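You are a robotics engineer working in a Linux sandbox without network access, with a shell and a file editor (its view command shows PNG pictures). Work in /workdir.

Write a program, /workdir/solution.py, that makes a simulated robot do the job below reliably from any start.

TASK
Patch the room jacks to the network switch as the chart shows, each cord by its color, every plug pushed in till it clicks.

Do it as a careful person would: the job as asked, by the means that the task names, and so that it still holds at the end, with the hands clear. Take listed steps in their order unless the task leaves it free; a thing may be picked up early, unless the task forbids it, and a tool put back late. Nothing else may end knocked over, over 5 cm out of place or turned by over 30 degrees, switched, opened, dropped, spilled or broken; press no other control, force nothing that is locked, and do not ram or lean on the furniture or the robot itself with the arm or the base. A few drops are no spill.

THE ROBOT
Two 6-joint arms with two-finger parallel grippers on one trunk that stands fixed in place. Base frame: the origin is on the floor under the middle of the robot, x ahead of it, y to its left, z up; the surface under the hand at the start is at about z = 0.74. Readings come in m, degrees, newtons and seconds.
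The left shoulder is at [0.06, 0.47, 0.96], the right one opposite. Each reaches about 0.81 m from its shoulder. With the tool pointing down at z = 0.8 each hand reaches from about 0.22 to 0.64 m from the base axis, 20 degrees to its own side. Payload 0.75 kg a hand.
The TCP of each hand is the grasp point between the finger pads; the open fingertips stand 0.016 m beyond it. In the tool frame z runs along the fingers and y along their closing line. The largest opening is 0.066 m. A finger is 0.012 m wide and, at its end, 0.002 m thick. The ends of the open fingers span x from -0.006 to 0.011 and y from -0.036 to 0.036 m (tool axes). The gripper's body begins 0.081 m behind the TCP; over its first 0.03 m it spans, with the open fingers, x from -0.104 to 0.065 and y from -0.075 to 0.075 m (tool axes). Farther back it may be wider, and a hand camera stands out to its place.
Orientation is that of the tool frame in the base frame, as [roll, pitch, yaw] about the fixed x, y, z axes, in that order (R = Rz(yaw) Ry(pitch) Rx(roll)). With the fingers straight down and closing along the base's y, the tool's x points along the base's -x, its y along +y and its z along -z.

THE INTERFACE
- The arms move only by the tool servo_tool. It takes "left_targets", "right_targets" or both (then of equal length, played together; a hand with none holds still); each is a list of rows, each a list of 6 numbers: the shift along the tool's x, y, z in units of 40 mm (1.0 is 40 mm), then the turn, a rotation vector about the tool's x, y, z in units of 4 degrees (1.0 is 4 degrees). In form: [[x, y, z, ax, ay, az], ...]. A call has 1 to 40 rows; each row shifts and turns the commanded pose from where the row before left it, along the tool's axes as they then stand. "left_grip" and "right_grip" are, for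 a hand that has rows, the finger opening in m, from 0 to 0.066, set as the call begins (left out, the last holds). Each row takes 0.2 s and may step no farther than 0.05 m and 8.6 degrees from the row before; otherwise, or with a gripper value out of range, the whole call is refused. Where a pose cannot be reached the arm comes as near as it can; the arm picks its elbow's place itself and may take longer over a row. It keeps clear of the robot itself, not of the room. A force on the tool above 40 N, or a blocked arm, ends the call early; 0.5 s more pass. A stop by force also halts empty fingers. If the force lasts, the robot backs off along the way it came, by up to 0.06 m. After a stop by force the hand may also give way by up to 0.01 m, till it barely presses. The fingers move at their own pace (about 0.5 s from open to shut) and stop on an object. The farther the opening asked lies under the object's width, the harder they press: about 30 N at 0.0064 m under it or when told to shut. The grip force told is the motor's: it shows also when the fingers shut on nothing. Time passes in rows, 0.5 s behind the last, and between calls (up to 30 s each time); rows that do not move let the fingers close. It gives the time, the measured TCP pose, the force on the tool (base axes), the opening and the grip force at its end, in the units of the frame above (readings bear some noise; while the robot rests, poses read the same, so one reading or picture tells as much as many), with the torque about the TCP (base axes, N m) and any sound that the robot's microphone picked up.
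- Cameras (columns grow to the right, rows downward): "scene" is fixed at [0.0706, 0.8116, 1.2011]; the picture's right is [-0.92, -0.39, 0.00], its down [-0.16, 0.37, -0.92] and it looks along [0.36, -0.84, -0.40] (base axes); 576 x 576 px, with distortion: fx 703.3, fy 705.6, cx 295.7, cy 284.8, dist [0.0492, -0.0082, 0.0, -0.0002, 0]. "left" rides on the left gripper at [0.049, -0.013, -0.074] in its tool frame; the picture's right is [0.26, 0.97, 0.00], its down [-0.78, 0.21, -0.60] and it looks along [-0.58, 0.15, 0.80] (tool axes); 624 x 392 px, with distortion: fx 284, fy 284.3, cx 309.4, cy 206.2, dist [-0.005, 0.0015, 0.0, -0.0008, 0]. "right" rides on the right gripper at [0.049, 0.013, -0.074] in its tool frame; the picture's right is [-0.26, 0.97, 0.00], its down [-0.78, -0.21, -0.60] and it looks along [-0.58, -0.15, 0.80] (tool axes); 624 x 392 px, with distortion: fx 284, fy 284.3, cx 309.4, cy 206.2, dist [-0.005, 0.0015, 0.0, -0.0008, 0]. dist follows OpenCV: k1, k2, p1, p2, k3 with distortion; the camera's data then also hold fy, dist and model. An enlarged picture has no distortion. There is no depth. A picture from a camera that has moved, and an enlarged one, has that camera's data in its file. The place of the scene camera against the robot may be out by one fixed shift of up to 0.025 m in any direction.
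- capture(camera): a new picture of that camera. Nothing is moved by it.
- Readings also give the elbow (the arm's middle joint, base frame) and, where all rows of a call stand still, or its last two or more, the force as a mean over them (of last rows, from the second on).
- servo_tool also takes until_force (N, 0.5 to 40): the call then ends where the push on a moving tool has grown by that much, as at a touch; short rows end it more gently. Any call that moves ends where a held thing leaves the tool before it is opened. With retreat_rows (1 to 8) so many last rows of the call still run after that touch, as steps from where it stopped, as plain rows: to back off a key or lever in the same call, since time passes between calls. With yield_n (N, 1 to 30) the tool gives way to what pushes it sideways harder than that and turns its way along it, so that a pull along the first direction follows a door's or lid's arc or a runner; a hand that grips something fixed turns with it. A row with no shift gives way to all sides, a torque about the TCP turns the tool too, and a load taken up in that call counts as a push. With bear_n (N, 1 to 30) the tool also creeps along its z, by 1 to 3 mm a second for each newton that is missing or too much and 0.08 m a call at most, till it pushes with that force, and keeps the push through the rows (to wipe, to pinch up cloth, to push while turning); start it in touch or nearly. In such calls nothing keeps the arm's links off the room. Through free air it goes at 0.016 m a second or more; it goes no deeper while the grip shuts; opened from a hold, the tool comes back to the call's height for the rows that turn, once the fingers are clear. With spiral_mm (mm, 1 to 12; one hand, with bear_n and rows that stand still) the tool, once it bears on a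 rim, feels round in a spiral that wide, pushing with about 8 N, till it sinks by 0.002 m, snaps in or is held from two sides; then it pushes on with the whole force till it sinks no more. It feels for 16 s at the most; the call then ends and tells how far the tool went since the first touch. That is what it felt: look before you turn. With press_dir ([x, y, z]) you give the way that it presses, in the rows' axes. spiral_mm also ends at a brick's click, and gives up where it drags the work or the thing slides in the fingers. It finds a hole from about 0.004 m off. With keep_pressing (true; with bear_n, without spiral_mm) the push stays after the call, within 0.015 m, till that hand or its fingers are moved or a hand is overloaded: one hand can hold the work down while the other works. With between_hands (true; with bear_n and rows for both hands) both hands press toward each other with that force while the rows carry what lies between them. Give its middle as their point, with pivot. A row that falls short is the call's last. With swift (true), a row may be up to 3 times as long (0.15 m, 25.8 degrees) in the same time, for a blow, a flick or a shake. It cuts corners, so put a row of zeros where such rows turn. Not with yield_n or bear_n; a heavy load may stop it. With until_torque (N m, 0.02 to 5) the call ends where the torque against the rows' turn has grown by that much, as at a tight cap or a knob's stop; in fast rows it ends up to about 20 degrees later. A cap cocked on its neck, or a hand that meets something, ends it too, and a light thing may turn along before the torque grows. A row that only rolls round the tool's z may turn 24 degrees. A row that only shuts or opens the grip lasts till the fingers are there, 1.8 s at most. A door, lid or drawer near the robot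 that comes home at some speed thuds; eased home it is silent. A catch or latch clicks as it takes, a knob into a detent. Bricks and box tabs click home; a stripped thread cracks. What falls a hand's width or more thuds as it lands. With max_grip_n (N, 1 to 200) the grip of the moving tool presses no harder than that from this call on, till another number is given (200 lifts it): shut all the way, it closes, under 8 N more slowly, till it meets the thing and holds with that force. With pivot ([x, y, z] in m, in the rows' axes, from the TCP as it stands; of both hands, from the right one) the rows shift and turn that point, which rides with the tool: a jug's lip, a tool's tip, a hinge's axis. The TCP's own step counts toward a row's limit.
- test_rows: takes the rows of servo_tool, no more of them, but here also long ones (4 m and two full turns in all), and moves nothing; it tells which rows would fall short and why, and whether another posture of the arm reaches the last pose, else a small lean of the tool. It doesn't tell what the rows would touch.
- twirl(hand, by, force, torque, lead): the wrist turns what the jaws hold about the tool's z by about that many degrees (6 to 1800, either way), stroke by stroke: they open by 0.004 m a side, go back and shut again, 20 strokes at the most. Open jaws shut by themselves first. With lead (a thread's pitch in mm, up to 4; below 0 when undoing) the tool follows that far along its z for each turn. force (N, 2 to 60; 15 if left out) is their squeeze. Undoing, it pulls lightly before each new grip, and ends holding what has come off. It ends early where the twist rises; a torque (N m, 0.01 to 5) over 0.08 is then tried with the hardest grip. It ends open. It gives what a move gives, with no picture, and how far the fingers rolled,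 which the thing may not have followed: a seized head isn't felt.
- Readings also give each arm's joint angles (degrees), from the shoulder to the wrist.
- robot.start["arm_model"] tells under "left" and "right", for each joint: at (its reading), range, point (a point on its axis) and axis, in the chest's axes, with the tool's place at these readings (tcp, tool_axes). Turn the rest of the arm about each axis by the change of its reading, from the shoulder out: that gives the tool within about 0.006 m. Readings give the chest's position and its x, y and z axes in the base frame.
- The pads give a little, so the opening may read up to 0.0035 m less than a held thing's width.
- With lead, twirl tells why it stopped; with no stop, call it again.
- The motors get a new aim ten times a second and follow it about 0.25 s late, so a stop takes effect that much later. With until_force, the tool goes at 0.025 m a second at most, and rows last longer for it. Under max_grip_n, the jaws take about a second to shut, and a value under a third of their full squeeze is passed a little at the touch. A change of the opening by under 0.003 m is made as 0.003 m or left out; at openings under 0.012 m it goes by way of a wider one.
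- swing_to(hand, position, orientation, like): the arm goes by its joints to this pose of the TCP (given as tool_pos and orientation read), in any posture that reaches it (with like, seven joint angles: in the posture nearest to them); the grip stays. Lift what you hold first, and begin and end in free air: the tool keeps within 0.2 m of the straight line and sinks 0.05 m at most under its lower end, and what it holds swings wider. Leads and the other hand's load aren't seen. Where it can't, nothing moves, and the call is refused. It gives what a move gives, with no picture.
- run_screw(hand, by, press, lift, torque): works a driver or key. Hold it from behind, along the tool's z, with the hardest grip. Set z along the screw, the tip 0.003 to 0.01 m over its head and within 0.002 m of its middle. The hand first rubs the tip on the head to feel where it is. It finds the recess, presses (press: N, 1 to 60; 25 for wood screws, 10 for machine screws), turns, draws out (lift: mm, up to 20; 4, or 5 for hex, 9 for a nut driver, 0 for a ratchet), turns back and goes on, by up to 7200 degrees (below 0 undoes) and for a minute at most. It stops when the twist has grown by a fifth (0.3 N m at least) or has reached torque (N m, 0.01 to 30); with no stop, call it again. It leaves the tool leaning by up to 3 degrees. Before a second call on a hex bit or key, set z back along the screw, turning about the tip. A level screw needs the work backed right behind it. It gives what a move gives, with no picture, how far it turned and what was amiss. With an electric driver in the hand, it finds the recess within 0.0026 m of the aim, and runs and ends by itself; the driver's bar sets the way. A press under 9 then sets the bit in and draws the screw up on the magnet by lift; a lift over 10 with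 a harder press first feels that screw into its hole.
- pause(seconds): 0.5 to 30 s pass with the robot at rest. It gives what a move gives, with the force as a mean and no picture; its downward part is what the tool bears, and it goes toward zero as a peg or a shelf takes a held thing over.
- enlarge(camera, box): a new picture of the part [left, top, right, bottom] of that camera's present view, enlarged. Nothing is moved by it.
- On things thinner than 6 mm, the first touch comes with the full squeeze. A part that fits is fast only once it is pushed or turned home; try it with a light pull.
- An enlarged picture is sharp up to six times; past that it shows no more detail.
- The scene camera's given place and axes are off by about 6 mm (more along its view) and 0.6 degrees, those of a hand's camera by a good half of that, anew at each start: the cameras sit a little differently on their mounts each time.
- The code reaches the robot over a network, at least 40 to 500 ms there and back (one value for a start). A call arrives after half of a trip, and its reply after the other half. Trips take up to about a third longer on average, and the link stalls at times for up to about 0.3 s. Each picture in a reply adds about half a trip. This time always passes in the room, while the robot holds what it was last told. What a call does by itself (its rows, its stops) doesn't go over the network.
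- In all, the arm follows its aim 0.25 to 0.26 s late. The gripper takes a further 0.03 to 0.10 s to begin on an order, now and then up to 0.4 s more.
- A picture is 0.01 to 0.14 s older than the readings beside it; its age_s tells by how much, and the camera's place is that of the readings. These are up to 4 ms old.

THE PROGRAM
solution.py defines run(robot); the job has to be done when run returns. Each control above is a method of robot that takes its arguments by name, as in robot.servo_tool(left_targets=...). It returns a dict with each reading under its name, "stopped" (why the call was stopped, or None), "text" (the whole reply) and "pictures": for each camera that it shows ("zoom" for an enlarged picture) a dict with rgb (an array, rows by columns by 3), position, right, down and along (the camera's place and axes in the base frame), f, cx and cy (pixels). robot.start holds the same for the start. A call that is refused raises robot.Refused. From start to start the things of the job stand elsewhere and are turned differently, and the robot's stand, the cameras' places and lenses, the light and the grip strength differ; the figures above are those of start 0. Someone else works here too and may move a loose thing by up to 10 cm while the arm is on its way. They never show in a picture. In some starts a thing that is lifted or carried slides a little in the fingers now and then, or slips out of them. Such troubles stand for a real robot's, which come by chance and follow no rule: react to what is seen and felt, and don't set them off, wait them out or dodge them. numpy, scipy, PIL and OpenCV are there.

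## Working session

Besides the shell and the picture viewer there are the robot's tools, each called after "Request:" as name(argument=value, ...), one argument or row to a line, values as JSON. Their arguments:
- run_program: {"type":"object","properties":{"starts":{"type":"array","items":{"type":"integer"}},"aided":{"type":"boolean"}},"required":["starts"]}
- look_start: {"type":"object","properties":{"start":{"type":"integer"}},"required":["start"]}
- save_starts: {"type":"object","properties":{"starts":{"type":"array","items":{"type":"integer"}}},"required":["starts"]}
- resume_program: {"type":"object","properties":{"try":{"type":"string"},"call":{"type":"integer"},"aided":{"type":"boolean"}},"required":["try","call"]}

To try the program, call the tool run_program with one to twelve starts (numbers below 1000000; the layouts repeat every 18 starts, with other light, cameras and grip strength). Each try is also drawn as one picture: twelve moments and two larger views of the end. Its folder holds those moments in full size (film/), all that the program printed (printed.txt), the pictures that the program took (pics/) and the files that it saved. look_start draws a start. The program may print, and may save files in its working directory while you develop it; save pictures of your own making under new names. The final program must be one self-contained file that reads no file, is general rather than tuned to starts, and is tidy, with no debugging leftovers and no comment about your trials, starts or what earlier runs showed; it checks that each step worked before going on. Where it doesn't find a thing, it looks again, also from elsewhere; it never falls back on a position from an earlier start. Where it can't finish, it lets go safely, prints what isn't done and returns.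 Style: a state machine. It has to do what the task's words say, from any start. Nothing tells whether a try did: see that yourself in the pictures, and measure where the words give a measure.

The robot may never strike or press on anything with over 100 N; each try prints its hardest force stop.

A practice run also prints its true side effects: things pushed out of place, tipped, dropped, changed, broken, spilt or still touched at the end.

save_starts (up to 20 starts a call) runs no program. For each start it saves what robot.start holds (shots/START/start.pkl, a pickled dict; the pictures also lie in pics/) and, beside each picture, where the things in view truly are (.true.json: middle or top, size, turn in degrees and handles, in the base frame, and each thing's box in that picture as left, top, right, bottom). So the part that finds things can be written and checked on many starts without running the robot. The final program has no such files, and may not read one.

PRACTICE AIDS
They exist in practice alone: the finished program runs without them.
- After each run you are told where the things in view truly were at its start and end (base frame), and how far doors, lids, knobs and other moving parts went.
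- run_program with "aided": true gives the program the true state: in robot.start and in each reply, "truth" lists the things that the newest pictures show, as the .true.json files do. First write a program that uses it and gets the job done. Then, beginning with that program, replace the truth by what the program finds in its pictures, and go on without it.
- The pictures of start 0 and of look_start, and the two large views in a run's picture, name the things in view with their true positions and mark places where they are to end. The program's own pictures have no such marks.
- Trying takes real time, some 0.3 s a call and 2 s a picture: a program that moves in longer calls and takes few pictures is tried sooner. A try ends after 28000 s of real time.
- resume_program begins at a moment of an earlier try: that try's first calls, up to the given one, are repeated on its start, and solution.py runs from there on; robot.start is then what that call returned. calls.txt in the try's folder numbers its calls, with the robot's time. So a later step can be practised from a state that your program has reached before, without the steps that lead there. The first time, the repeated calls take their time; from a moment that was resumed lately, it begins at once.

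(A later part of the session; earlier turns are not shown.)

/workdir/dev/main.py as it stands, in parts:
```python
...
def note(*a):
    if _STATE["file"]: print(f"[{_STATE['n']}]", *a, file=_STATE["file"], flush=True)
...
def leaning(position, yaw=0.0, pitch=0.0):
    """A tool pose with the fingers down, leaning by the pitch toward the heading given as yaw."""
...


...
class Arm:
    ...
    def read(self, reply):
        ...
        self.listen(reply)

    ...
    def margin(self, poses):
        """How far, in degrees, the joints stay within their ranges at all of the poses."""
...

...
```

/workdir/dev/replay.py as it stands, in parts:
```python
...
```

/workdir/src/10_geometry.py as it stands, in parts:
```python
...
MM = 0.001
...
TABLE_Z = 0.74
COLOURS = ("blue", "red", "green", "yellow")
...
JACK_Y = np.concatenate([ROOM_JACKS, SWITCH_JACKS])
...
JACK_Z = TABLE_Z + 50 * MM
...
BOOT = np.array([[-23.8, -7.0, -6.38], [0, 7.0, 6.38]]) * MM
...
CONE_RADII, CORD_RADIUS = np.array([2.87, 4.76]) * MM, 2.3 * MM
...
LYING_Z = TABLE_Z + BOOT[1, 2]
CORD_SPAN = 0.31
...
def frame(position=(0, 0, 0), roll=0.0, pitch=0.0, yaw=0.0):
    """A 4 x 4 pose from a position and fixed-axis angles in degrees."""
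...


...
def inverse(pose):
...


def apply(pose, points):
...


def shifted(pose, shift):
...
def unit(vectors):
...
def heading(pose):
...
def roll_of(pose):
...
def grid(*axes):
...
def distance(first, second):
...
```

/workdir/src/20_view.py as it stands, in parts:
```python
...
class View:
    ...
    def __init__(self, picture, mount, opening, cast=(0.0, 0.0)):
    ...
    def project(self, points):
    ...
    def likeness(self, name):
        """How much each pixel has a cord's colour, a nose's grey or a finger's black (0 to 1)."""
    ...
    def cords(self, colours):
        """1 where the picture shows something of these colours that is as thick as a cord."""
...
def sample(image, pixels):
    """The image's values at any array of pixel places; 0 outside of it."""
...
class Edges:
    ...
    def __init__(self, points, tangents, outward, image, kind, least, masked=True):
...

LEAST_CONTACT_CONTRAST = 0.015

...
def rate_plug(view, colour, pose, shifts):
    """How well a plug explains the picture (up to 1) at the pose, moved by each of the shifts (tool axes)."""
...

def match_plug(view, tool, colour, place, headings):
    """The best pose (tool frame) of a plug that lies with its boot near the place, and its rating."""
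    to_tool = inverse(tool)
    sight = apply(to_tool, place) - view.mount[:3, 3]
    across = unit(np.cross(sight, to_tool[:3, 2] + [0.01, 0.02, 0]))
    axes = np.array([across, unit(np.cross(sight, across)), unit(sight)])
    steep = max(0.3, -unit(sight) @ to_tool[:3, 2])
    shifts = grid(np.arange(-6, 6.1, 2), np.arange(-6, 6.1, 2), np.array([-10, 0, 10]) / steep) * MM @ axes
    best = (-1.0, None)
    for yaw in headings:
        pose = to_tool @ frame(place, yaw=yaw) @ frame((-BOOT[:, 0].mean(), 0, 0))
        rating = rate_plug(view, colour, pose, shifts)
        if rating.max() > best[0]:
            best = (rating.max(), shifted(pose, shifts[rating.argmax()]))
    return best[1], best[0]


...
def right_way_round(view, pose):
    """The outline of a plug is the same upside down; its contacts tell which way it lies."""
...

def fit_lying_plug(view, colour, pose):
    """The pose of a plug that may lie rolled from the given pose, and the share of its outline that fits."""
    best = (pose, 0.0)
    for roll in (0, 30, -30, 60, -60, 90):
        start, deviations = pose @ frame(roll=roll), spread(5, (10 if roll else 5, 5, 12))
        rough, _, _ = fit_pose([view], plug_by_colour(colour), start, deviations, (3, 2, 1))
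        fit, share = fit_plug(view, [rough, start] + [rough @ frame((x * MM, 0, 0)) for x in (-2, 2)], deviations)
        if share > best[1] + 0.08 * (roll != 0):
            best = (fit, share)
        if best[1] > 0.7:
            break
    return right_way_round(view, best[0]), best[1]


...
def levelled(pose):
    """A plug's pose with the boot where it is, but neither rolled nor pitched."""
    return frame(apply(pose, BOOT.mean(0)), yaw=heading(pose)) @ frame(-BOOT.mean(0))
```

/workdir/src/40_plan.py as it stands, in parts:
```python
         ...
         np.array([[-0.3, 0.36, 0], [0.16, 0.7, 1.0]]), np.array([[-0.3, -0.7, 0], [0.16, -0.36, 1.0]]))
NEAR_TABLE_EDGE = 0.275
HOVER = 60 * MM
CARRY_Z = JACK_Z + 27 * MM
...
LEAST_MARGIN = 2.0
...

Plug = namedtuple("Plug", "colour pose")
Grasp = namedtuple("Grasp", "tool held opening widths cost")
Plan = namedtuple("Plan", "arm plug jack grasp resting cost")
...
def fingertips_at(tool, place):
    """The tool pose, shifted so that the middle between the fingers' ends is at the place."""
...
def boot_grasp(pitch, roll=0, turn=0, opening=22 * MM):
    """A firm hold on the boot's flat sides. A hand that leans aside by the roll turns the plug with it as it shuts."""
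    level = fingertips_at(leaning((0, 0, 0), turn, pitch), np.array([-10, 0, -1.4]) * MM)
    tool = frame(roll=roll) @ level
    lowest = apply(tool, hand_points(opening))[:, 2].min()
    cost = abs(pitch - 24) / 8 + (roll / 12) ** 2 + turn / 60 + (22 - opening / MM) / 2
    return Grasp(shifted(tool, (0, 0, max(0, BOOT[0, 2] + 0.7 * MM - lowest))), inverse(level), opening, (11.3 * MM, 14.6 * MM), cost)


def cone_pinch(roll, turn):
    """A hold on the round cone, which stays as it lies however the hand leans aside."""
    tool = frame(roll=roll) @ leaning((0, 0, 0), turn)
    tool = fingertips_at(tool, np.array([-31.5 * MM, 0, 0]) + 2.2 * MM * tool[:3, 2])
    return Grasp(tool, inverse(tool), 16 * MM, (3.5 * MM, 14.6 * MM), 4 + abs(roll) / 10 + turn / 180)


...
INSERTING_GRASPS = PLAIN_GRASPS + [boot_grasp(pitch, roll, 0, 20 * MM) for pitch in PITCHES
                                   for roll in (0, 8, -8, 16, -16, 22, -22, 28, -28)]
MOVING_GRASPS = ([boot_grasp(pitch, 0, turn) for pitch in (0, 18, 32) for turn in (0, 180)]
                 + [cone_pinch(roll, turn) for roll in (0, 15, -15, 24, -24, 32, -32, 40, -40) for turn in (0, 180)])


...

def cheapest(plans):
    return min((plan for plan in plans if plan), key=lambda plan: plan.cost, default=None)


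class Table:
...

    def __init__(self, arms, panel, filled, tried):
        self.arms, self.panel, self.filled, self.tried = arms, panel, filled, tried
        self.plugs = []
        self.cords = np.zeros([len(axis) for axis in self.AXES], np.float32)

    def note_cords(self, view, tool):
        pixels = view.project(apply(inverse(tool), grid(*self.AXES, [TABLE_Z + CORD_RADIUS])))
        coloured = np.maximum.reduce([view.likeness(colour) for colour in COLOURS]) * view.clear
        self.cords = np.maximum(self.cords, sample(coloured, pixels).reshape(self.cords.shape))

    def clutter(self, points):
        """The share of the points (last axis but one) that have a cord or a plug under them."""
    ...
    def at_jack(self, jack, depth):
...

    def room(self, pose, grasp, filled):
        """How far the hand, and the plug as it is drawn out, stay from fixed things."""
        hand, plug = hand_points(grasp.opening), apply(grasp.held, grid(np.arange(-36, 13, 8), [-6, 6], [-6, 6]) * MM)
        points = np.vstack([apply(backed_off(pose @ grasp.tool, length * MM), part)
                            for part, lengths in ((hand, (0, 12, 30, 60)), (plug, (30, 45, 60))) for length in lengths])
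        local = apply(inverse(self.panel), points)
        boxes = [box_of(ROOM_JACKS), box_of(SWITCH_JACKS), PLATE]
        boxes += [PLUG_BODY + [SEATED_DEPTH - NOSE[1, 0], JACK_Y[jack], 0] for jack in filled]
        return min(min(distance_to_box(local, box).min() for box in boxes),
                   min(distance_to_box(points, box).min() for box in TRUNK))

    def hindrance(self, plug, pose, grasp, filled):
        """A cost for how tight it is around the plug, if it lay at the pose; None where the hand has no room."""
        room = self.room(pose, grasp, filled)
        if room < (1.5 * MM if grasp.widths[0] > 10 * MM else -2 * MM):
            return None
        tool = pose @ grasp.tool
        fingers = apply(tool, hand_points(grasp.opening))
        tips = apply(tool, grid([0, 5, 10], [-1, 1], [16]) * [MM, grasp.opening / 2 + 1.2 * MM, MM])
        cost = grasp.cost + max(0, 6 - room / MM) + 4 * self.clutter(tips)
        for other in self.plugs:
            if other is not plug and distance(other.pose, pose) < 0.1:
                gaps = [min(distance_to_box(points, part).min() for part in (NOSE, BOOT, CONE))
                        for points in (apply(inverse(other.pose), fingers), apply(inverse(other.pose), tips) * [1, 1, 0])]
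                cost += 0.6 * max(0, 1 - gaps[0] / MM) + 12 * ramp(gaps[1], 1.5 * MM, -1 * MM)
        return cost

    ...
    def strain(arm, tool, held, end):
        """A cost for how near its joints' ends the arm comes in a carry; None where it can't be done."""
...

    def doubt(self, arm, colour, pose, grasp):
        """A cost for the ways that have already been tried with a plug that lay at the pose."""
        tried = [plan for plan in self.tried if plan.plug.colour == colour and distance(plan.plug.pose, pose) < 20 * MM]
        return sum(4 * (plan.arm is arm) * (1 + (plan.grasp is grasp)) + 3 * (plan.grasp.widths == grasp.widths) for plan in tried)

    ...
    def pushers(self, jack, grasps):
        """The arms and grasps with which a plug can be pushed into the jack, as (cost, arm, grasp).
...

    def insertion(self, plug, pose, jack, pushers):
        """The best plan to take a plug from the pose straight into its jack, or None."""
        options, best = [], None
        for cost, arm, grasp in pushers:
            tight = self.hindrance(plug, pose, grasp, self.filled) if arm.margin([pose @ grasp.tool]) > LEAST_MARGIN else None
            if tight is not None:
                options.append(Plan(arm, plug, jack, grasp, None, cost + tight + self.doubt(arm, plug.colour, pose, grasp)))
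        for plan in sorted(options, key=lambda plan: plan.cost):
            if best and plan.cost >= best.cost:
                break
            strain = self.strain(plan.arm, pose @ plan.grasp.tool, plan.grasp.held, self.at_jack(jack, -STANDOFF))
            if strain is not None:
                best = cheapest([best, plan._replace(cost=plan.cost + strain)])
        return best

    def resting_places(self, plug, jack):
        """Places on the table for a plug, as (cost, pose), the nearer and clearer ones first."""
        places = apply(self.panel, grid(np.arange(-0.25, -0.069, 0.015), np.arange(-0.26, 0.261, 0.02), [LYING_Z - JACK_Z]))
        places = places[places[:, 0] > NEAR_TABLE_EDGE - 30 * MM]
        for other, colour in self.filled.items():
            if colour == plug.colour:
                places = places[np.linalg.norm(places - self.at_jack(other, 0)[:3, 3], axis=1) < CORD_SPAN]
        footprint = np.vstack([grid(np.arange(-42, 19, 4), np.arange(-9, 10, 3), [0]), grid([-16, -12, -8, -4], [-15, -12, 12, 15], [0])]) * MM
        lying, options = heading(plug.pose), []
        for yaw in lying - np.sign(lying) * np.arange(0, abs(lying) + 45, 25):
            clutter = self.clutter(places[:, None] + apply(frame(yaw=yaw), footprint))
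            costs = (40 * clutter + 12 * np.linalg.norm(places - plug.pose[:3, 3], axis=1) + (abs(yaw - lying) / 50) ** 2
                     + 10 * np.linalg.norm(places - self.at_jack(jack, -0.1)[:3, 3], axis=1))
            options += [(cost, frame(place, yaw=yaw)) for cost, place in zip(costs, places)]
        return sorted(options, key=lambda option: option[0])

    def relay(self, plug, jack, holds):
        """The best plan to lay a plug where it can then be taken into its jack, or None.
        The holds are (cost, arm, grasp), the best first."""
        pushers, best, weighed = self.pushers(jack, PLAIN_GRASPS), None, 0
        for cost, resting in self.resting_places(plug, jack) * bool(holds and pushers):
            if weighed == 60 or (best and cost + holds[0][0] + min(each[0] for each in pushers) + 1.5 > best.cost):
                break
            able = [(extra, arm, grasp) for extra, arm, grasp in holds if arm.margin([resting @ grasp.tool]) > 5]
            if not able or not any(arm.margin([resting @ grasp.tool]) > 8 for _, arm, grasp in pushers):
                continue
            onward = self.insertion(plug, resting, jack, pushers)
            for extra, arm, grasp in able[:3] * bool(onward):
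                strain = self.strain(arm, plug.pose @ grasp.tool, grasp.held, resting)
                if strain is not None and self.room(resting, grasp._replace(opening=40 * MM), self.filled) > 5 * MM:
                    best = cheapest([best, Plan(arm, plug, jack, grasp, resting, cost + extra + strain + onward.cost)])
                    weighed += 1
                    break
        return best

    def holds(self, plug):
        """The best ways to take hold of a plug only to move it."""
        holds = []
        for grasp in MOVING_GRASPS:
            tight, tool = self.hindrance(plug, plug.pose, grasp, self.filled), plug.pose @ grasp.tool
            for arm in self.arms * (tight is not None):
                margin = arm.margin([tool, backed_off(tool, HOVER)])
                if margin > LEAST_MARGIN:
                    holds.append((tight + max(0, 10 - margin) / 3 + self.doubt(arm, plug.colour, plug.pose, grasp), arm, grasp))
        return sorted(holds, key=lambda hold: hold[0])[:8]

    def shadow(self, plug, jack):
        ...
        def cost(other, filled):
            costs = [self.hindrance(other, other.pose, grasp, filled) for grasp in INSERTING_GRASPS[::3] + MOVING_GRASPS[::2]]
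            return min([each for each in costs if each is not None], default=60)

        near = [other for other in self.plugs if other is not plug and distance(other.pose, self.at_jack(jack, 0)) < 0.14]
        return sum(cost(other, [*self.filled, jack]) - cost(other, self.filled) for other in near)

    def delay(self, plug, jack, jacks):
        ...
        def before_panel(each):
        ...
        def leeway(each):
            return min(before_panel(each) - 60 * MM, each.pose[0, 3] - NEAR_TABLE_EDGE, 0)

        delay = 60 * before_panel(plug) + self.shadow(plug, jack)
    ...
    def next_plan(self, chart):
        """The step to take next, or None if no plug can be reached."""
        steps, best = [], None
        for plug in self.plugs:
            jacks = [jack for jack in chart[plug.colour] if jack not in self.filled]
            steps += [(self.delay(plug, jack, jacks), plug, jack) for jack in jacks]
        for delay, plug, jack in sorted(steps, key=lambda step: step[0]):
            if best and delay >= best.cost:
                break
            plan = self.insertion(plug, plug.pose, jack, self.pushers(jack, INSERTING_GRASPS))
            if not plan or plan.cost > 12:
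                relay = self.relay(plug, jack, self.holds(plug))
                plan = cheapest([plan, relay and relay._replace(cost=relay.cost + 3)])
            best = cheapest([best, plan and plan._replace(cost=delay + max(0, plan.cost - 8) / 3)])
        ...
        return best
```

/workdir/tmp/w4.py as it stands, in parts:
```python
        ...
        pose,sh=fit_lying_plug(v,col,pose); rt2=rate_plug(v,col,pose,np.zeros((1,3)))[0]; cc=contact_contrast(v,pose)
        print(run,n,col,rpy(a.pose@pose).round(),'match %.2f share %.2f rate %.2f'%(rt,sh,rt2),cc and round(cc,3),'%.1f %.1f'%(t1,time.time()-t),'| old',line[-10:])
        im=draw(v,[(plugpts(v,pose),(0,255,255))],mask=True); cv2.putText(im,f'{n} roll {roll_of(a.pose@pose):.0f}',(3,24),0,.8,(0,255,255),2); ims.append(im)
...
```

View /workdir/tmp/m.png

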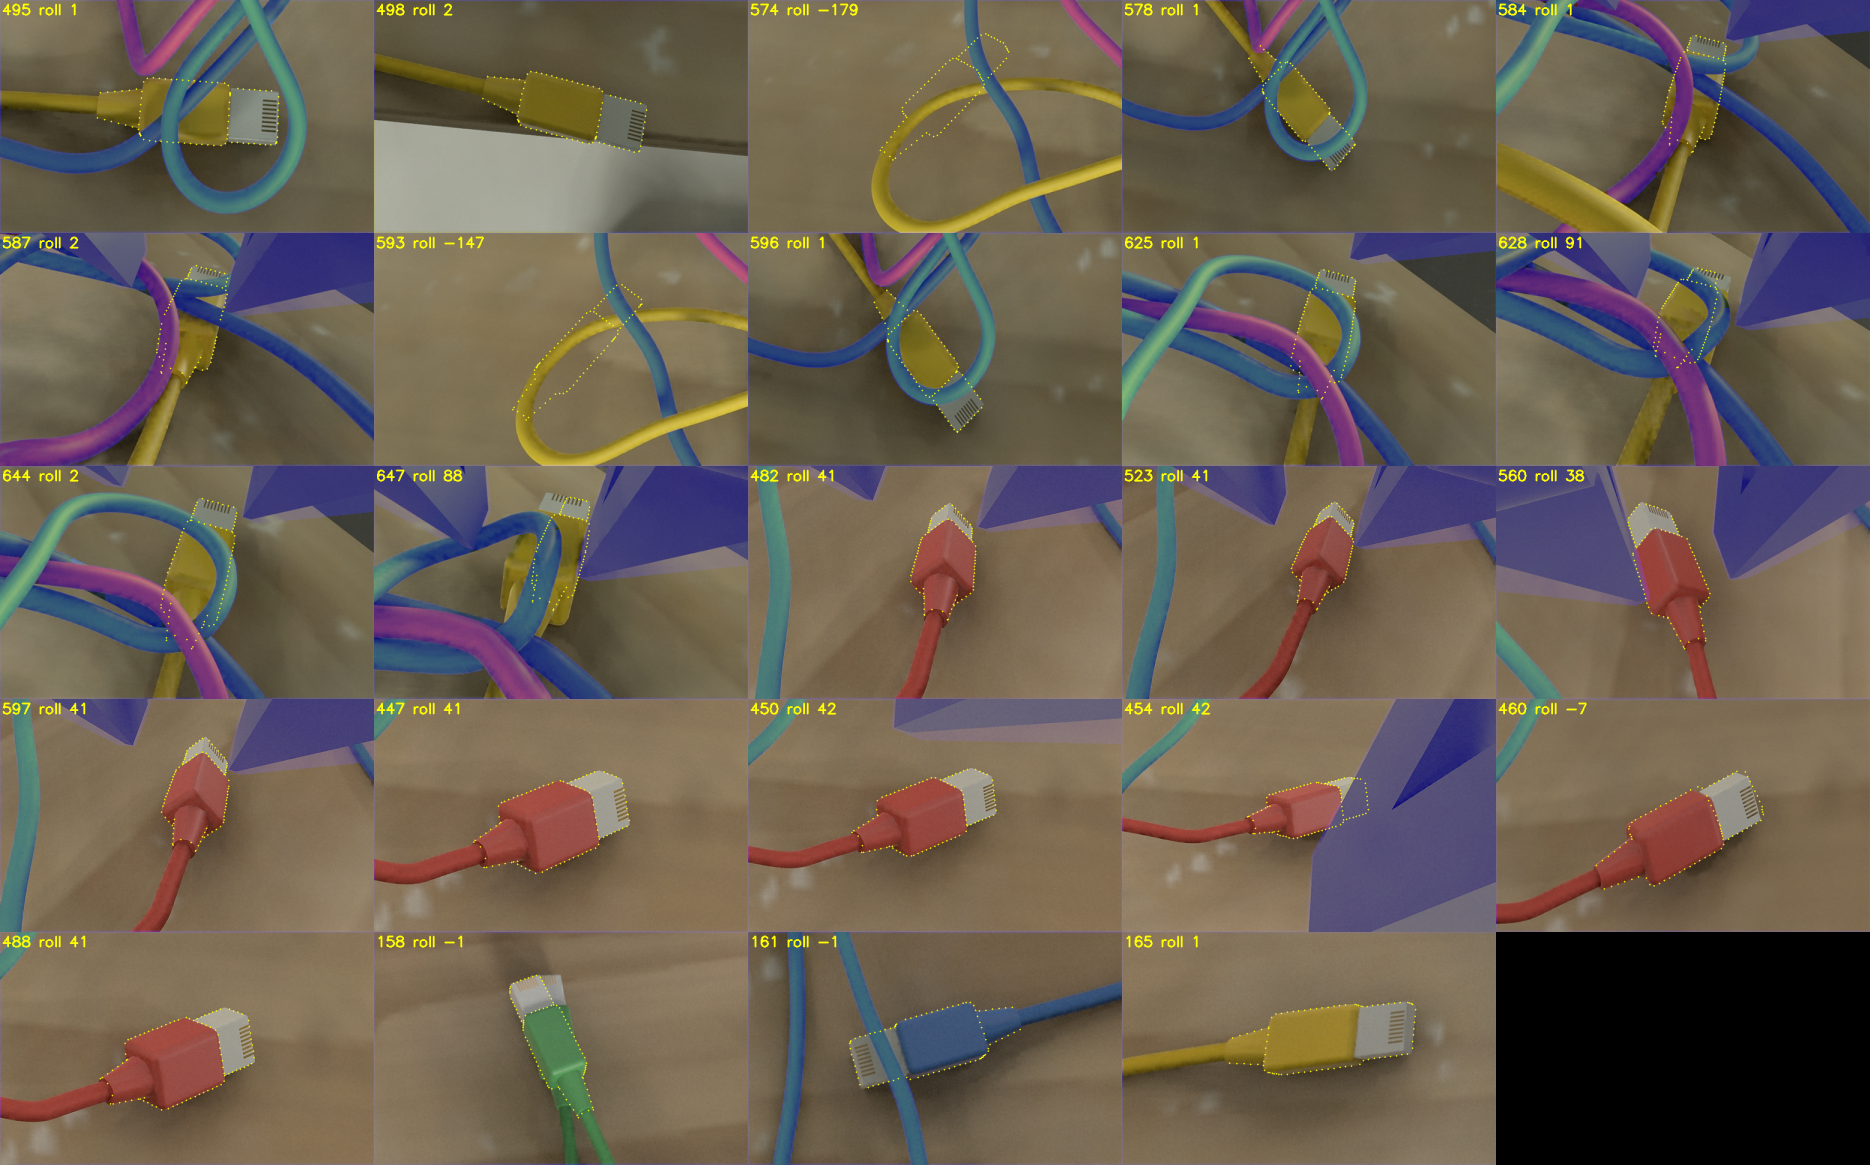

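```bash
cd /workdir && sed -i 's/cc and round(cc,3),/cc and round(cc,3),"blank",(lambda c:c and round(c,3))(contact_contrast(v,pose@frame((-5*MM,0,0)))),/' tmp/w4.py && python3 tmp/w4.py 024_start19:495,498,578,596 024_start24:447,450,488,482 024_start20:158,161,165 | cut -c1-140
```

```text
024_start19 495 yellow [354. 173. 748.   1.   1. -88.] match 0.91 share 0.95 rate 0.89 0.325 blank 0.001 0.2 0.2 | old  0.83 0.75
024_start19 498 yellow [270. 157. 746.   2.   0. -98.] match 0.84 share 0.91 rate 0.83 0.29 blank 0.002 0.1 0.1 | old  0.91 0.83
024_start19 578 yellow [ 342.  168.  748.    1.    1. -131.] match 0.94 share 0.97 rate 0.84 0.189 blank None 0.1 0.1 | old  0.63 0.67
024_start19 596 yellow [ 338.  166.  746.    1.    3. -134.] match 0.90 share 0.93 rate 0.95 0.212 blank None 0.1 0.1 | old ] 0.7 0.71
024_start24 447 red [317.  19. 753.  41.  13. -63.] match 0.93 share 0.78 rate 0.98 0.27 blank 0.001 0.1 0.3 | old ] 0.46 0.9
024_start24 450 red [317.  19. 752.  42.  13. -62.] match 0.91 share 0.82 rate 0.98 0.257 blank 0.002 0.1 0.2 | old  0.48 0.92
024_start24 488 red [318.  19. 751.  41.  13. -62.] match 0.92 share 0.82 rate 0.99 0.273 blank 0.002 0.1 0.2 | old  0.52 0.92
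024_start24 482 red [315.  17. 753.  41.  14. -62.] match 0.75 share 0.87 rate 0.90 0.136 blank 0.001 0.1 0.2 | old  0.33 0.55
024_start20 158 green [399. -48. 760.  -1.  -3.  13.] match 0.94 share 0.91 rate 0.94 0.034 blank 0.001 0.1 0.1 | old  0.91 0.94
024_start20 161 blue [305. -75. 746.  -1.   0. 100.] match 0.88 share 0.88 rate 0.87 0.169 blank None 0.1 0.1 | old  0.85 0.71
024_start20 165 yellow [303.  79. 745.   1.  -1. -88.] match 0.91 share 0.90 rate 0.92 0.172 blank 0.002 0.1 0.1 | old ] 0.9 0.92
```

```bash
cd /workdir && ls runs/024_start18 | head -30; head -60 runs/024_start18/log.txt | cut -c1-170; ls runs/024_start18/pics | head -30
```

```text
calls.txt
film
film.png
log.pkl
log.txt
pics
printed.txt
s0022_nopanel.jpg
s0026_scan.jpg
s0027_plug.jpg
s0028_plug.jpg
s0029_plug.jpg
s0030_plug.jpg
s0031_plug.jpg
s0033_scan.jpg
s0034_plug.jpg
s0035_plug.jpg
s0036_plug.jpg
s0038_scan.jpg
s0039_plug.jpg
s0040_plug.jpg
s0041_plug.jpg
s0042_plug.jpg
s0046_sight.jpg
s0049_sight.jpg
s0052_sight.jpg
s0057_held.jpg
s0060_held.jpg
s0060_nopanel.jpg
s0066_scan.jpg
[0] STATE find_panel
[1]    travel right miss [-0.6 -0.1 -0.2] lag [ 0.33 -0.16  0.17 -0.41 -0.07  0.48] [-5. -1. -6.]
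[2]    travel left miss [-1.  -0.1 -1.7] lag [-0.04  0.21 -0.11 -0.5   0.09  0.24] [ 1. -6.  0.]
[3]    panel? 5 0 [462.1 118.6 790.2  -2.4  -0.2   2. ] 0.79 [1 1 1 1 1 1 1 1 1 1 1]
[3]    panel? 6 0 [462.1 118.6 790.2  -2.4  -0.2   2. ] 0.79 [1 1 1 1 1 1 1 1 1 1 1]
[3]    calib misfit left [ 0.  -0.   0.1 -2.4 -0.2 -0. ]
[3] STATE calibrate
[4]    travel left miss [ 0.5  0.4 -0.2] lag [ 0.07 -0.09  0.24  0.33 -0.3  -0.13] [-1.  6. -4.]
[5]    panel? 5 0 [462.7 124.5 789.5  -0.9  -0.7   1.8] 0.79 [1 1 1 1 1 1 1 1 1 1 1]
[5]    panel? 6 0 [462.7 124.5 789.5  -0.9  -0.7   1.8] 0.79 [1 1 1 1 1 1 1 1 1 1 1]
[5]    calib misfit left [-0.7 -0.2 -0.5 -0.9 -0.7  0.1]
[6]    travel left miss [0.1 1.4 0. ] lag [ 0.07 -0.1   0.16  0.15  0.05 -0.23] [-2.  6. -2.]
[7]   panel left 0.94 288
[7]    calib misfit left [-0.   2.5 -1.1  0.4 -0.7  0.2]
[8]    travel left miss [-0.1 -1.6 -0.6] lag [-0.17  0.2  -0.1  -0.14 -0.15 -0.15] [ 4. -3. -0.]
[9]   panel left 0.96 399
[9]    calib misfit left [ 2.4  2.2 -0.2 -0.1 -0.3 -0.4]
[10]    travel left miss [-0.8  1.2  0.3] lag [ 0.01 -0.22  0.29 -0.02  0.02  0.23] [ 0. -0. -0.]
[11]   panel left 0.86 448
[11]    calib misfit left [-1.1  0.3  0.7  0.3 -0.3  0.1]
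[12]    travel left miss [ 0.5 -1.5 -0.7] lag [-0.03  0.39 -0.35 -0.05  0.06  0.04] [  3. -10.   1.]
[13]   panel left 0.93 377
[13]    calib misfit left [ 0.4  0.7  0.1 -0.   0.3  0.1]
[14]    travel left miss [-1.1  1.2 -1.3] lag [ 0.28 -0.34  0.52 -0.03 -0.38  0.29] [-4.  2. -6.]
[15]    travel right miss [-0.3  0.2  0.5] lag [-0.06  0.09 -0.43  0.51  0.35 -0.42] [ 0.  4. -1.]
[16]    panel? 5 0 [471.8 105.3 779.8   0.1   1.7  -3.3] 0.83 [1 1 1 1 1 1 1 1 1 1 1]
[16]    panel? 6 0 [471.8 105.3 779.9   0.1   1.8  -3.3] 0.83 [1 1 1 1 1 1 1 1 1 1 1]
[16]    calib misfit right [ 10.1 -19.6 -10.1   0.1   1.7  -3.9]
[17]    travel right miss [ 0.   0.8 -0. ] lag [ 0.04  0.02  0.   -0.06 -0.2   0.01] [ 0.  2. -0.]
[18]   panel right 0.73 246
[18]    calib misfit right [-0.4  4.1  1.5 -0.1 -2.3 -0.1]
[19]    travel right miss [ 0.1  0.7 -0.3] lag [ 0.02  0.03  0.04  0.01 -0.25  0.18] [ 5.  7. -0.]
[20]   panel right 0.78 309
[20]    calib misfit right [ 0.8 -0.8  0.2  0.1 -0.8 -0. ]
[21]    travel right miss [-0.7 -0.9 -0.2] lag [ 0.   -0.17  0.34  0.06 -0.07 -0.36] [ 6.  9. -1.]
[22]   panel right 0.59 106
[23]    travel right miss [-0.4  0.1 -0.3] lag [ 0.04  0.08 -0.09  0.03  0.13  0.17] [-2. -8. -3.]
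[24]   panel right 0.82 276
[24]    calib misfit right [ 1.1 -0.7 -2.7 -0.7 -7.1 -1.4]
[24] PANEL [460.6 123.7 790.    0.    0.   -0. ]
[24] STATE read_chart
[24] STATE survey
[25]    travel right miss [0.6 0.4 2.9] lag [ 0.01 -0.16 -0.24 -0.14  0.03  0.06] [3. 8. 3.]
[26]   panel right 0.74 363
[26]    calib misfit right [-3.9  0.8 -0.3  0.9  0.6  0.6]
[27]   plug red [-61.5  86.9 -38.8   2.2  -1.7 -54.1] 0.93 0.87
[28]   plug red [-99.1  66.8 -38.9   4.3  -0.9 -51.4] 0.89 0.87
[29]   plug red [  -6.1 -409.3  -30.     1.8   -2.2   21.6] 0.06 0.56
[30]   plug green [-32.1 -96.3 -37.6   0.5   0.4  60.8] 0.97 1.0
[31]   plug green [-73.4 -74.7 -38.3   0.2   1.4  61.5] 0.91 0.99
[31]    calib misfit right [4.5]
[31]    calib misfit right [3.2]
[31]    calib misfit right [5.2]
[31]    calib misfit right [3.7]
[32]    travel right miss [ 0.2  0.1 -1.4] lag [-0.    0.24 -0.14 -0.04  0.1  -0.05] [2. 4. 1.]
[33]   panel right 0.75 251
[33]    calib misfit right [-0.9 -0.  -1.4 -0.5  2.2 -0.3]
[34]   plug blue [-163.7  -61.9  -40.6   -1.2   -1.2  114.9] 0.85 0.96
[35]   plug blue [-206.   -84.8  -46.8   -1.     1.6  111.5] 0.95 0.48
[36]   plug yellow [-170.1   10.1  -39.7    1.8   -1.3  -80.4] 0.88 0.88
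000_left.json
000_left.png
000_right.json
000_right.png
000_scene.json
000_scene.png
004_left.json
004_left.png
006_left.json
006_left.png
008_left.json
008_left.png
011_left.json
011_left.png
013_left.json
013_left.png
016_left.json
016_left.png
020_right.json
020_right.png
022_right.json
022_right.png
025_right.json
025_right.png
027_right.json
027_right.png
030_right.json
030_right.png
032_right.json
032_right.png
```

```bash
cd /workdir && python3 tmp/j.py 024_start18 3 1 p3 p5 p7 p13 p16 p26
```

```text
(no output)
```

View /workdir/tmp/m.png

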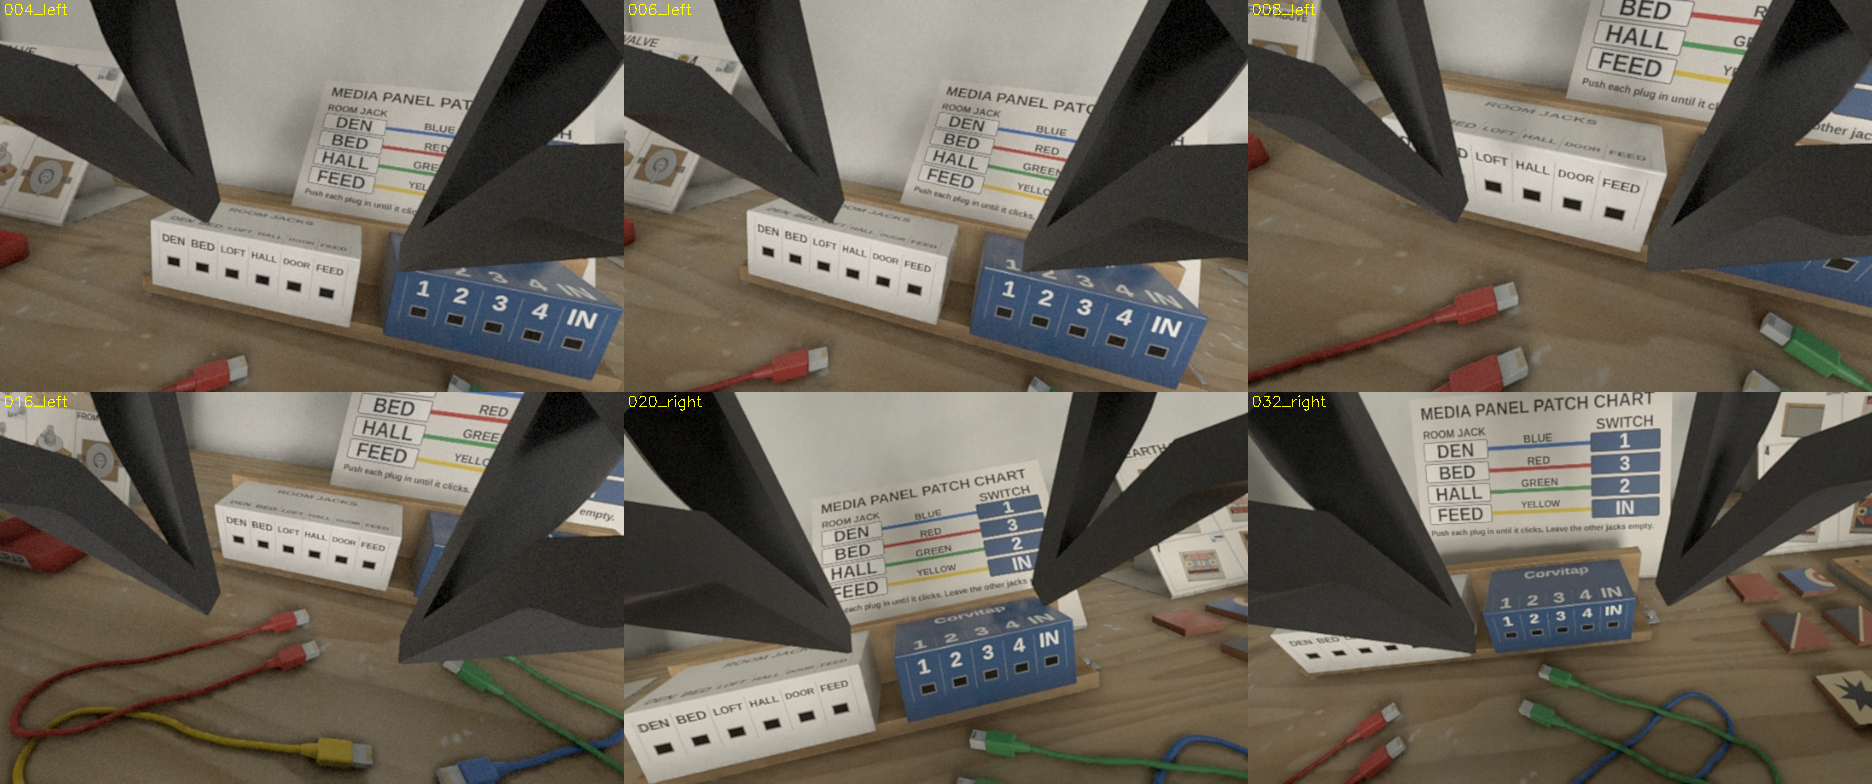

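```bash
cd /workdir && cp -r src old/src_025 && python3 - <<'EOF'
import re
p='src/20_view.py'; s=open(p).read()
s=s.replace("LEAST_CONTACT_CONTRAST = 0.015","LEAST_CONTACT_CONTRAST = 0.008")
s=s.replace('''def fit_lying_plug(view, colour, pose):
    """The pose of a plug that may lie rolled from the given pose, and the share of its outline that fits."""
    best = (pose, 0.0)
    for roll in (0, 30, -30, 60, -60, 90):
''','''def fit_lying_plug(view, colour, pose, rolls=(0, 30, -30, 60, -60, 90)):
    """The pose of a plug that may lie rolled from the given pose, and the share of its outline that fits."""
    best = (pose, 0.0)
    for roll in rolls:
''')
s=s.replace('''        if best[1] > 0.7:
            break
    return right_way_round(view, best[0]), best[1]
''','''        if best[1] > 0.75:
            break
    return best
''')
s=s.replace('''def match_plug(view, tool''','''def shift_onto_plug(view, colour, pose, wide):
    """The pose, shifted by up to that much to where a plug explains the picture best, and its rating."""
    shifts = grid(*[np.linspace(-wide, wide, 9)] * 3)
    rating = rate_plug(view, colour, pose, shifts)
    best = (rating - np.linalg.norm(shifts, axis=1)).argmax()
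    return shifted(pose, shifts[best]), rating[best]


def match_plug(view, tool''')
s=s.replace('''    return frame(apply(pose, BOOT.mean(0)), yaw=heading(pose)) @ frame(-BOOT.mean(0))
''','''    return frame(apply(pose, BOOT.mean(0)), yaw=heading(pose)) @ frame(-BOOT.mean(0))


# ---------------------------------------------------------------- chart

# The part of the wall behind the panel where the chart is sought (panel frame), and the size of its cells.
CHART_AREA = np.array([[0.245, -0.34, 0.03], [0.245, 0.22, 0.25]])
LEFT_CELL, RIGHT_CELL, CELL_HEIGHT = (-0.74, -0.05), (1.08, 1.72), 0.37


def lettering(view, pixels):
    """The shape of the word at this grid of pixel places: its ink scaled to one size, and its width by its height.
    None if it isn't all in sight."""
    if sample(view.clear, pixels).min() < 0.99:
        return None
    tone = sample(view.tone[..., 0], pixels)
    ink = abs(tone - np.median(tone))
    ink /= np.percentile(ink, 98) + 1e-6
    _, _, stats, _ = cv2.connectedComponentsWithStats((ink > 0.5).astype(np.uint8))
    rows, columns = ink.shape
    letters = np.array([(x, y, x + w, y + h) for x, y, w, h, _ in stats[1:]
                        if 0.22 * rows < h < 0.99 * rows and x > 0 and x + w < columns])
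    if not len(letters):
        return None
    (left, top), (right, bottom) = letters[:, :2].min(0), letters[:, 2:].max(0)
    shape = cv2.GaussianBlur(cv2.resize(ink[top:bottom, left:right], (48, 20), interpolation=cv2.INTER_AREA), (0, 0), 0.8)
    return unit((shape - shape.mean()).ravel()), (right - left) / (bottom - top)


def jack_label(view, panel, jack):
    across, up = np.linspace(14.6, -14.6, 117) * MM + JACK_Y[jack], np.linspace(31, 11, 80) * MM
    return lettering(view, view.project(apply(panel, grid([0], across, up))).reshape(117, 80, 2).swapaxes(0, 1))


def level_lines(mask):
    """The long, thin and nearly level lines in a mask of 1 mm a pixel, each as its two ends."""
    thick = cv2.dilate(cv2.morphologyEx(mask, cv2.MORPH_OPEN, np.ones((13, 3), np.uint8)), np.ones((3, 3), np.uint8))
    count, labels, stats, _ = cv2.connectedComponentsWithStats(mask & ~thick)
    lines = []
    for label in range(1, count):
        if stats[label, 2] > max(70, 3 * stats[label, 3]):
            rows, columns = np.nonzero(labels == label)
            ends = np.array([columns.min(), columns.max()])
            lines.append(np.column_stack([ends, np.polyval(np.polyfit(columns, rows, 1), ends)]))
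    return lines


def chart_rows(view, panel):
    """For each colour, the lettering of the cells at the two ends of its line on the chart; None if they aren't all seen."""
    def pixels_of(places):
        wall = CHART_AREA[1] - np.concatenate([0 * places[..., :1], places], -1) * MM
        return view.project(apply(panel, wall))

    width, height = np.diff(CHART_AREA, axis=0)[0, 1:] / MM
    wall = pixels_of(np.stack(np.meshgrid(np.arange(width), np.arange(height)), -1))
    lines = [level_lines((sample(view.likeness(colour) * view.clear, wall) > 0.4).astype(np.uint8)) for colour in COLOURS]
    for chosen in map(np.array, itertools.product(*lines)):
        steps = np.diff(chosen[chosen[:, 0, 1].argsort()], axis=0)
        step = steps.mean(0)
        if abs(steps - step).max() > 6 or step[:, 1].min() < 15:
            continue
        rows = {}
        for colour, (left, right) in zip(COLOURS, chosen):
            rows[colour] = []
            for cell, pitch in zip((LEFT_CELL, RIGHT_CELL), step):
                along = np.linspace(*cell, int(2 * np.ptp(cell) * np.linalg.norm(right - left)))[:, None]
                down = np.linspace(-CELL_HEIGHT, CELL_HEIGHT, int(4 * CELL_HEIGHT * np.linalg.norm(pitch)))[:, None, None]
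                rows[colour].append(lettering(view, pixels_of(left + along * (right - left) + down * pitch)))
        if all(word for words in rows.values() for word in words):
            return rows
    return None


def same_word(word, labels):
    """The key of the label that clearly reads like the word, or None."""
    ratings = sorted((word[0] @ shape - 0.5 * abs(np.log(word[1] / ratio)), key) for key, (shape, ratio) in labels.items())
    note("   word", [(round(float(r), 2), k) for r, k in ratings[-2:]])  #D
    return ratings[-1][1] if ratings[-1][0] > max(0.45, ratings[-2][0] + 0.08) else None
''')
open(p,'w').write(s)

p='src/40_plan.py'; s=open(p).read()
s=s.replace('''NEAR_TABLE_EDGE = 0.275
''','''NEAREST_X, TABLE_DEPTH = 0.245, 0.25
''')
s=s.replace('''Plug = namedtuple("Plug", "colour pose")
Grasp = namedtuple("Grasp", "tool held opening widths cost")''','''Plug = namedtuple("Plug", "colour pose roll")
Grasp = namedtuple("Grasp", "tool held opening widths rolls cost")''')
s=s.replace('''    cost = abs(pitch - 24) / 8 + (roll / 12) ** 2 + turn / 60 + (22 - opening / MM) / 2
    return Grasp(shifted(tool, (0, 0, max(0, BOOT[0, 2] + 0.7 * MM - lowest))), inverse(level), opening, (11.3 * MM, 14.6 * MM), cost)


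def cone_pinch(roll, turn):
    """A hold on the round cone, which stays as it lies however the hand leans aside."""
    tool = frame(roll=roll) @ leaning((0, 0, 0), turn)
    tool = fingertips_at(tool, np.array([-31.5 * MM, 0, 0]) + 2.2 * MM * tool[:3, 2])
    return Grasp(tool, inverse(tool), 16 * MM, (3.5 * MM, 14.6 * MM), 4 + abs(roll) / 10 + turn / 180)
''','''    tool = shifted(tool, (0, 0, max(0, BOOT[0, 2] + 0.7 * MM - lowest)))
    cost = abs(pitch - 24) / 8 + (roll / 14.5) ** 2 + turn / 60 + (22 - opening / MM) / 2
    return Grasp(tool, inverse(level), opening, (11.3 * MM, 14.6 * MM), (roll - 32, roll + 32), cost)


def cone_pinch(roll, turn, undone=0):
    """A hold on the round cone, which stays as it lies however the hand leans aside.
    A plug that lies on its side or its back is laid down with so much of its roll undone."""
    tool = frame(roll=roll) @ leaning((0, 0, 0), turn)
    tool = fingertips_at(tool, np.array([-31.5 * MM, 0, 0]) + 2.2 * MM * tool[:3, 2])
    rolls = sorted(np.sign(undone) * np.array([45, 180])) if undone else (-60, 60)
    return Grasp(tool, inverse(tool) @ frame(roll=undone), 16 * MM, (3.5 * MM, 14.6 * MM), rolls, 4 + abs(roll) / 10 + turn / 180)
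''')
s=s.replace('''for roll in (0, 8, -8, 16, -16, 22, -22, 28, -28)]''','''for roll in (0, 8, -8, 16, -16, 22, -22, 28, -28, 36, -36)]''')
s=s.replace('''                 + [cone_pinch(roll, turn) for roll in (0, 15, -15, 24, -24, 32, -32, 40, -40) for turn in (0, 180)])''',
'''                 + [cone_pinch(roll, turn) for roll in (0, 15, -15, 24, -24, 32, -32, 40, -40) for turn in (0, 180)]
                 + [cone_pinch(roll, turn, roll + 38 * np.sign(roll)) for roll in (25, -25, 40, -40) for turn in (0, 180)])''')
s=s.replace('''def cheapest(plans):''','''def lying_plug(colour, seen):
    pose = levelled(seen)
    return Plug(colour, shifted(pose, (0, 0, LYING_Z - pose[2, 3])), roll_of(seen))


def cheapest(plans):''')
s=s.replace('''    def __init__(self, arms, panel, filled, tried):
        self.arms, self.panel, self.filled, self.tried = arms, panel, filled, tried
        self.plugs = []
        self.cords = np.zeros([len(axis) for axis in self.AXES], np.float32)

    def note_cords(self, view, tool):
        pixels = view.project(apply(inverse(tool), grid(*self.AXES, [TABLE_Z + CORD_RADIUS])))
        coloured = np.maximum.reduce([view.likeness(colour) for colour in COLOURS]) * view.clear
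        self.cords = np.maximum(self.cords, sample(coloured, pixels).reshape(self.cords.shape))
''','''    def __init__(self, arms, calibration):
        self.arms, self.calibration = arms, calibration
        self.plugs, self.filled, self.tried = [], {}, []
        self.cords = np.zeros([len(axis) for axis in self.AXES], np.float32)

    @property
    def panel(self):
        return self.calibration.panel

    def others(self, plug):
        return [other for other in self.plugs if other is not plug]

    def note_cords(self, view, tool):
        pixels = view.project(apply(inverse(tool), grid(*self.AXES, [TABLE_Z + CORD_RADIUS]))).reshape(*self.cords.shape, 2)
        coloured = np.maximum.reduce([view.likeness(colour) for colour in COLOURS])
        self.cords = np.where(sample(view.clear, pixels) > 0.99, sample(coloured, pixels), self.cords)
''')
s=s.replace('''    def room(self, pose, grasp, filled):
        """How far the hand, and the plug as it is drawn out, stay from fixed things."""
''','''    def room(self, pose, grasp, filled):
        """How far the hand, and the plug that it draws out from the pose, stay from fixed things."""
''')
s=s.replace('''        local = apply(inverse(self.panel), points)
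        boxes''','''        return self.clearance(points, filled)

    def clearance(self, points, filled):
        local = apply(inverse(self.panel), points)
        boxes''')
s=s.replace('''    def hindrance(self, plug, pose, grasp, filled):
        """A cost for how tight it is around the plug, if it lay at the pose; None where the hand has no room."""
        room = self.room(pose, grasp, filled)
''','''    def hindrance(self, plug, grasp, others, filled):
        """A cost for how awkward it is to take the plug so; None where it can't be done."""
        pose, (low, high) = plug.pose, grasp.rolls
        room = self.room(pose, grasp, filled) if low <= plug.roll <= high else -1
''')
s=s.replace('''        cost = grasp.cost + max(0, 6 - room / MM) + 4 * self.clutter(tips)
        for other in self.plugs:
            if other is not plug and distance(other.pose, pose) < 0.1:
''','''        cost = grasp.cost + 2 * ((2 * plug.roll - low - high) / (high - low)) ** 2 + max(0, 6 - room / MM) + 2 * self.clutter(tips)
        for other in others:
            if distance(other.pose, pose) < 0.1:
''')
s=s.replace('''    def doubt(self, arm, colour, pose, grasp):
        """A cost for the ways that have already been tried with a plug that lay at the pose."""
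        tried = [plan for plan in self.tried if plan.plug.colour == colour and distance(plan.plug.pose, pose) < 20 * MM]
''','''    def doubt(self, arm, plug, grasp):
        """A cost for the ways that have already been tried with a plug that lay there."""
        tried = [plan for plan in self.tried if plan.plug.colour == plug.colour and distance(plan.plug.pose, plug.pose) < 20 * MM]
''')
s=s.replace('''    def insertion(self, plug, pose, jack, pushers):
        """The best plan to take a plug from the pose straight into its jack, or None."""
        options, best = [], None
        for cost, arm, grasp in pushers:
            tight = self.hindrance(plug, pose, grasp, self.filled) if arm.margin([pose @ grasp.tool]) > LEAST_MARGIN else None
            if tight is not None:
                options.append(Plan(arm, plug, jack, grasp, None, cost + tight + self.doubt(arm, plug.colour, pose, grasp)))
''','''    def insertion(self, plug, others, jack, pushers):
        """The best plan to take a plug straight into its jack, or None."""
        options, best = [], None
        for cost, arm, grasp in pushers:
            tight = self.hindrance(plug, grasp, others, self.filled) if arm.margin([plug.pose @ grasp.tool]) > LEAST_MARGIN else None
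            if tight is not None:
                options.append(Plan(arm, plug, jack, grasp, None, cost + tight + self.doubt(arm, plug, grasp)))
''')
s=s.replace("strain = self.strain(plan.arm, pose @ plan.grasp.tool,","strain = self.strain(plan.arm, plug.pose @ plan.grasp.tool,")
s=s.replace('''        """Places on the table for a plug, as (cost, pose), the nearer and clearer ones first."""
        places = apply(self.panel, grid(np.arange(-0.25, -0.069, 0.015), np.arange(-0.26, 0.261, 0.02), [LYING_Z - JACK_Z]))
        places = places[places[:, 0] > NEAR_TABLE_EDGE - 30 * MM]
        for other, colour in self.filled.items():
            if colour == plug.colour:
                places = places[np.linalg.norm(places - self.at_jack(other, 0)[:3, 3], axis=1) < CORD_SPAN]
''','''        """Places on the table for a plug, as (cost, pose), the nearer and clearer ones first.
        A loose cord must not trail over the table's edge."""
        places = apply(self.panel, grid(np.arange(0.045 - TABLE_DEPTH, -0.069, 0.015), np.arange(-0.26, 0.261, 0.02), [LYING_Z - JACK_Z]))
        places = places[places[:, 0] > NEAREST_X]
        anchors = [self.at_jack(other, 0)[:3, 3] for other, colour in self.filled.items() if colour == plug.colour]
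        for anchor in anchors:
            places = places[np.linalg.norm(places - anchor, axis=1) < CORD_SPAN]
''')
s=s.replace('''            costs = (40 * clutter + 12 * np.linalg.norm(places - plug.pose[:3, 3], axis=1) + (abs(yaw - lying) / 50) ** 2
                     + 10 * np.linalg.norm(places - self.at_jack(jack, -0.1)[:3, 3], axis=1))
''','''            trail = -apply(inverse(self.panel), places + apply(frame(yaw=yaw), (-0.12, 0, 0)))[:, 0]
            costs = (40 * clutter + 12 * np.linalg.norm(places - plug.pose[:3, 3], axis=1) + (abs(yaw - lying) / 50) ** 2
                     + 10 * np.linalg.norm(places - self.at_jack(jack, -0.1)[:3, 3], axis=1)
                     + (20 if anchors else 60) * np.maximum(0, trail + 0.06 - TABLE_DEPTH))
''')
s=s.replace('''if arm.margin([resting @ grasp.tool]) > 5]''','''if arm.margin([resting @ inverse(grasp.held)]) > 5]''')
s=s.replace('''            onward = self.insertion(plug, resting, jack, pushers)
''','''            onward = self.insertion(Plug(plug.colour, resting, 0), self.others(plug), jack, pushers)
''')
s=s.replace('''                if strain is not None and self.room(resting, grasp._replace(opening=40 * MM), self.filled) > 5 * MM:
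''','''                if strain is not None and self.room(resting, grasp._replace(tool=inverse(grasp.held), opening=40 * MM), self.filled) > 5 * MM:
''')
s=s.replace('''            tight, tool = self.hindrance(plug, plug.pose, grasp, self.filled), plug.pose @ grasp.tool
''','''            tight, tool = self.hindrance(plug, grasp, self.others(plug), self.filled), plug.pose @ grasp.tool
''')
s=s.replace("self.doubt(arm, plug.colour, plug.pose, grasp)","self.doubt(arm, plug, grasp)")
s=s.replace('''            costs = [self.hindrance(other, other.pose, grasp, filled) for grasp in INSERTING_GRASPS[::3] + MOVING_GRASPS[::2]]
            return min([each for each in costs if each is not None], default=60)

        near = [other for other in self.plugs if other is not plug and distance(other.pose, self.at_jack(jack, 0)) < 0.14]
''','''            costs = [self.hindrance(other, grasp, self.others(other), filled) for grasp in INSERTING_GRASPS[::3] + MOVING_GRASPS
                     if max(arm.margin([other.pose @ grasp.tool]) for arm in self.arms) > LEAST_MARGIN]
            return min([each for each in costs if each is not None], default=60)

        near = [other for other in self.others(plug) if distance(other.pose, self.at_jack(jack, 0)) < 0.14]
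''')
s=s.replace('''            return min(before_panel(each) - 60 * MM, each.pose[0, 3] - NEAR_TABLE_EDGE, 0)
''','''            return min(before_panel(each) - 60 * MM, TABLE_DEPTH - 60 * MM - before_panel(each), each.pose[0, 3] - NEAREST_X - 30 * MM, 0)
''')
s=s.replace("plan = self.insertion(plug, plug.pose, jack, self.pushers(jack, INSERTING_GRASPS))","plan = self.insertion(plug, self.others(plug), jack, self.pushers(jack, INSERTING_GRASPS))")
open(p,'w').write(s)
EOF
grep -n "NEAR_TABLE" src/*
```

```text
(no output)
```

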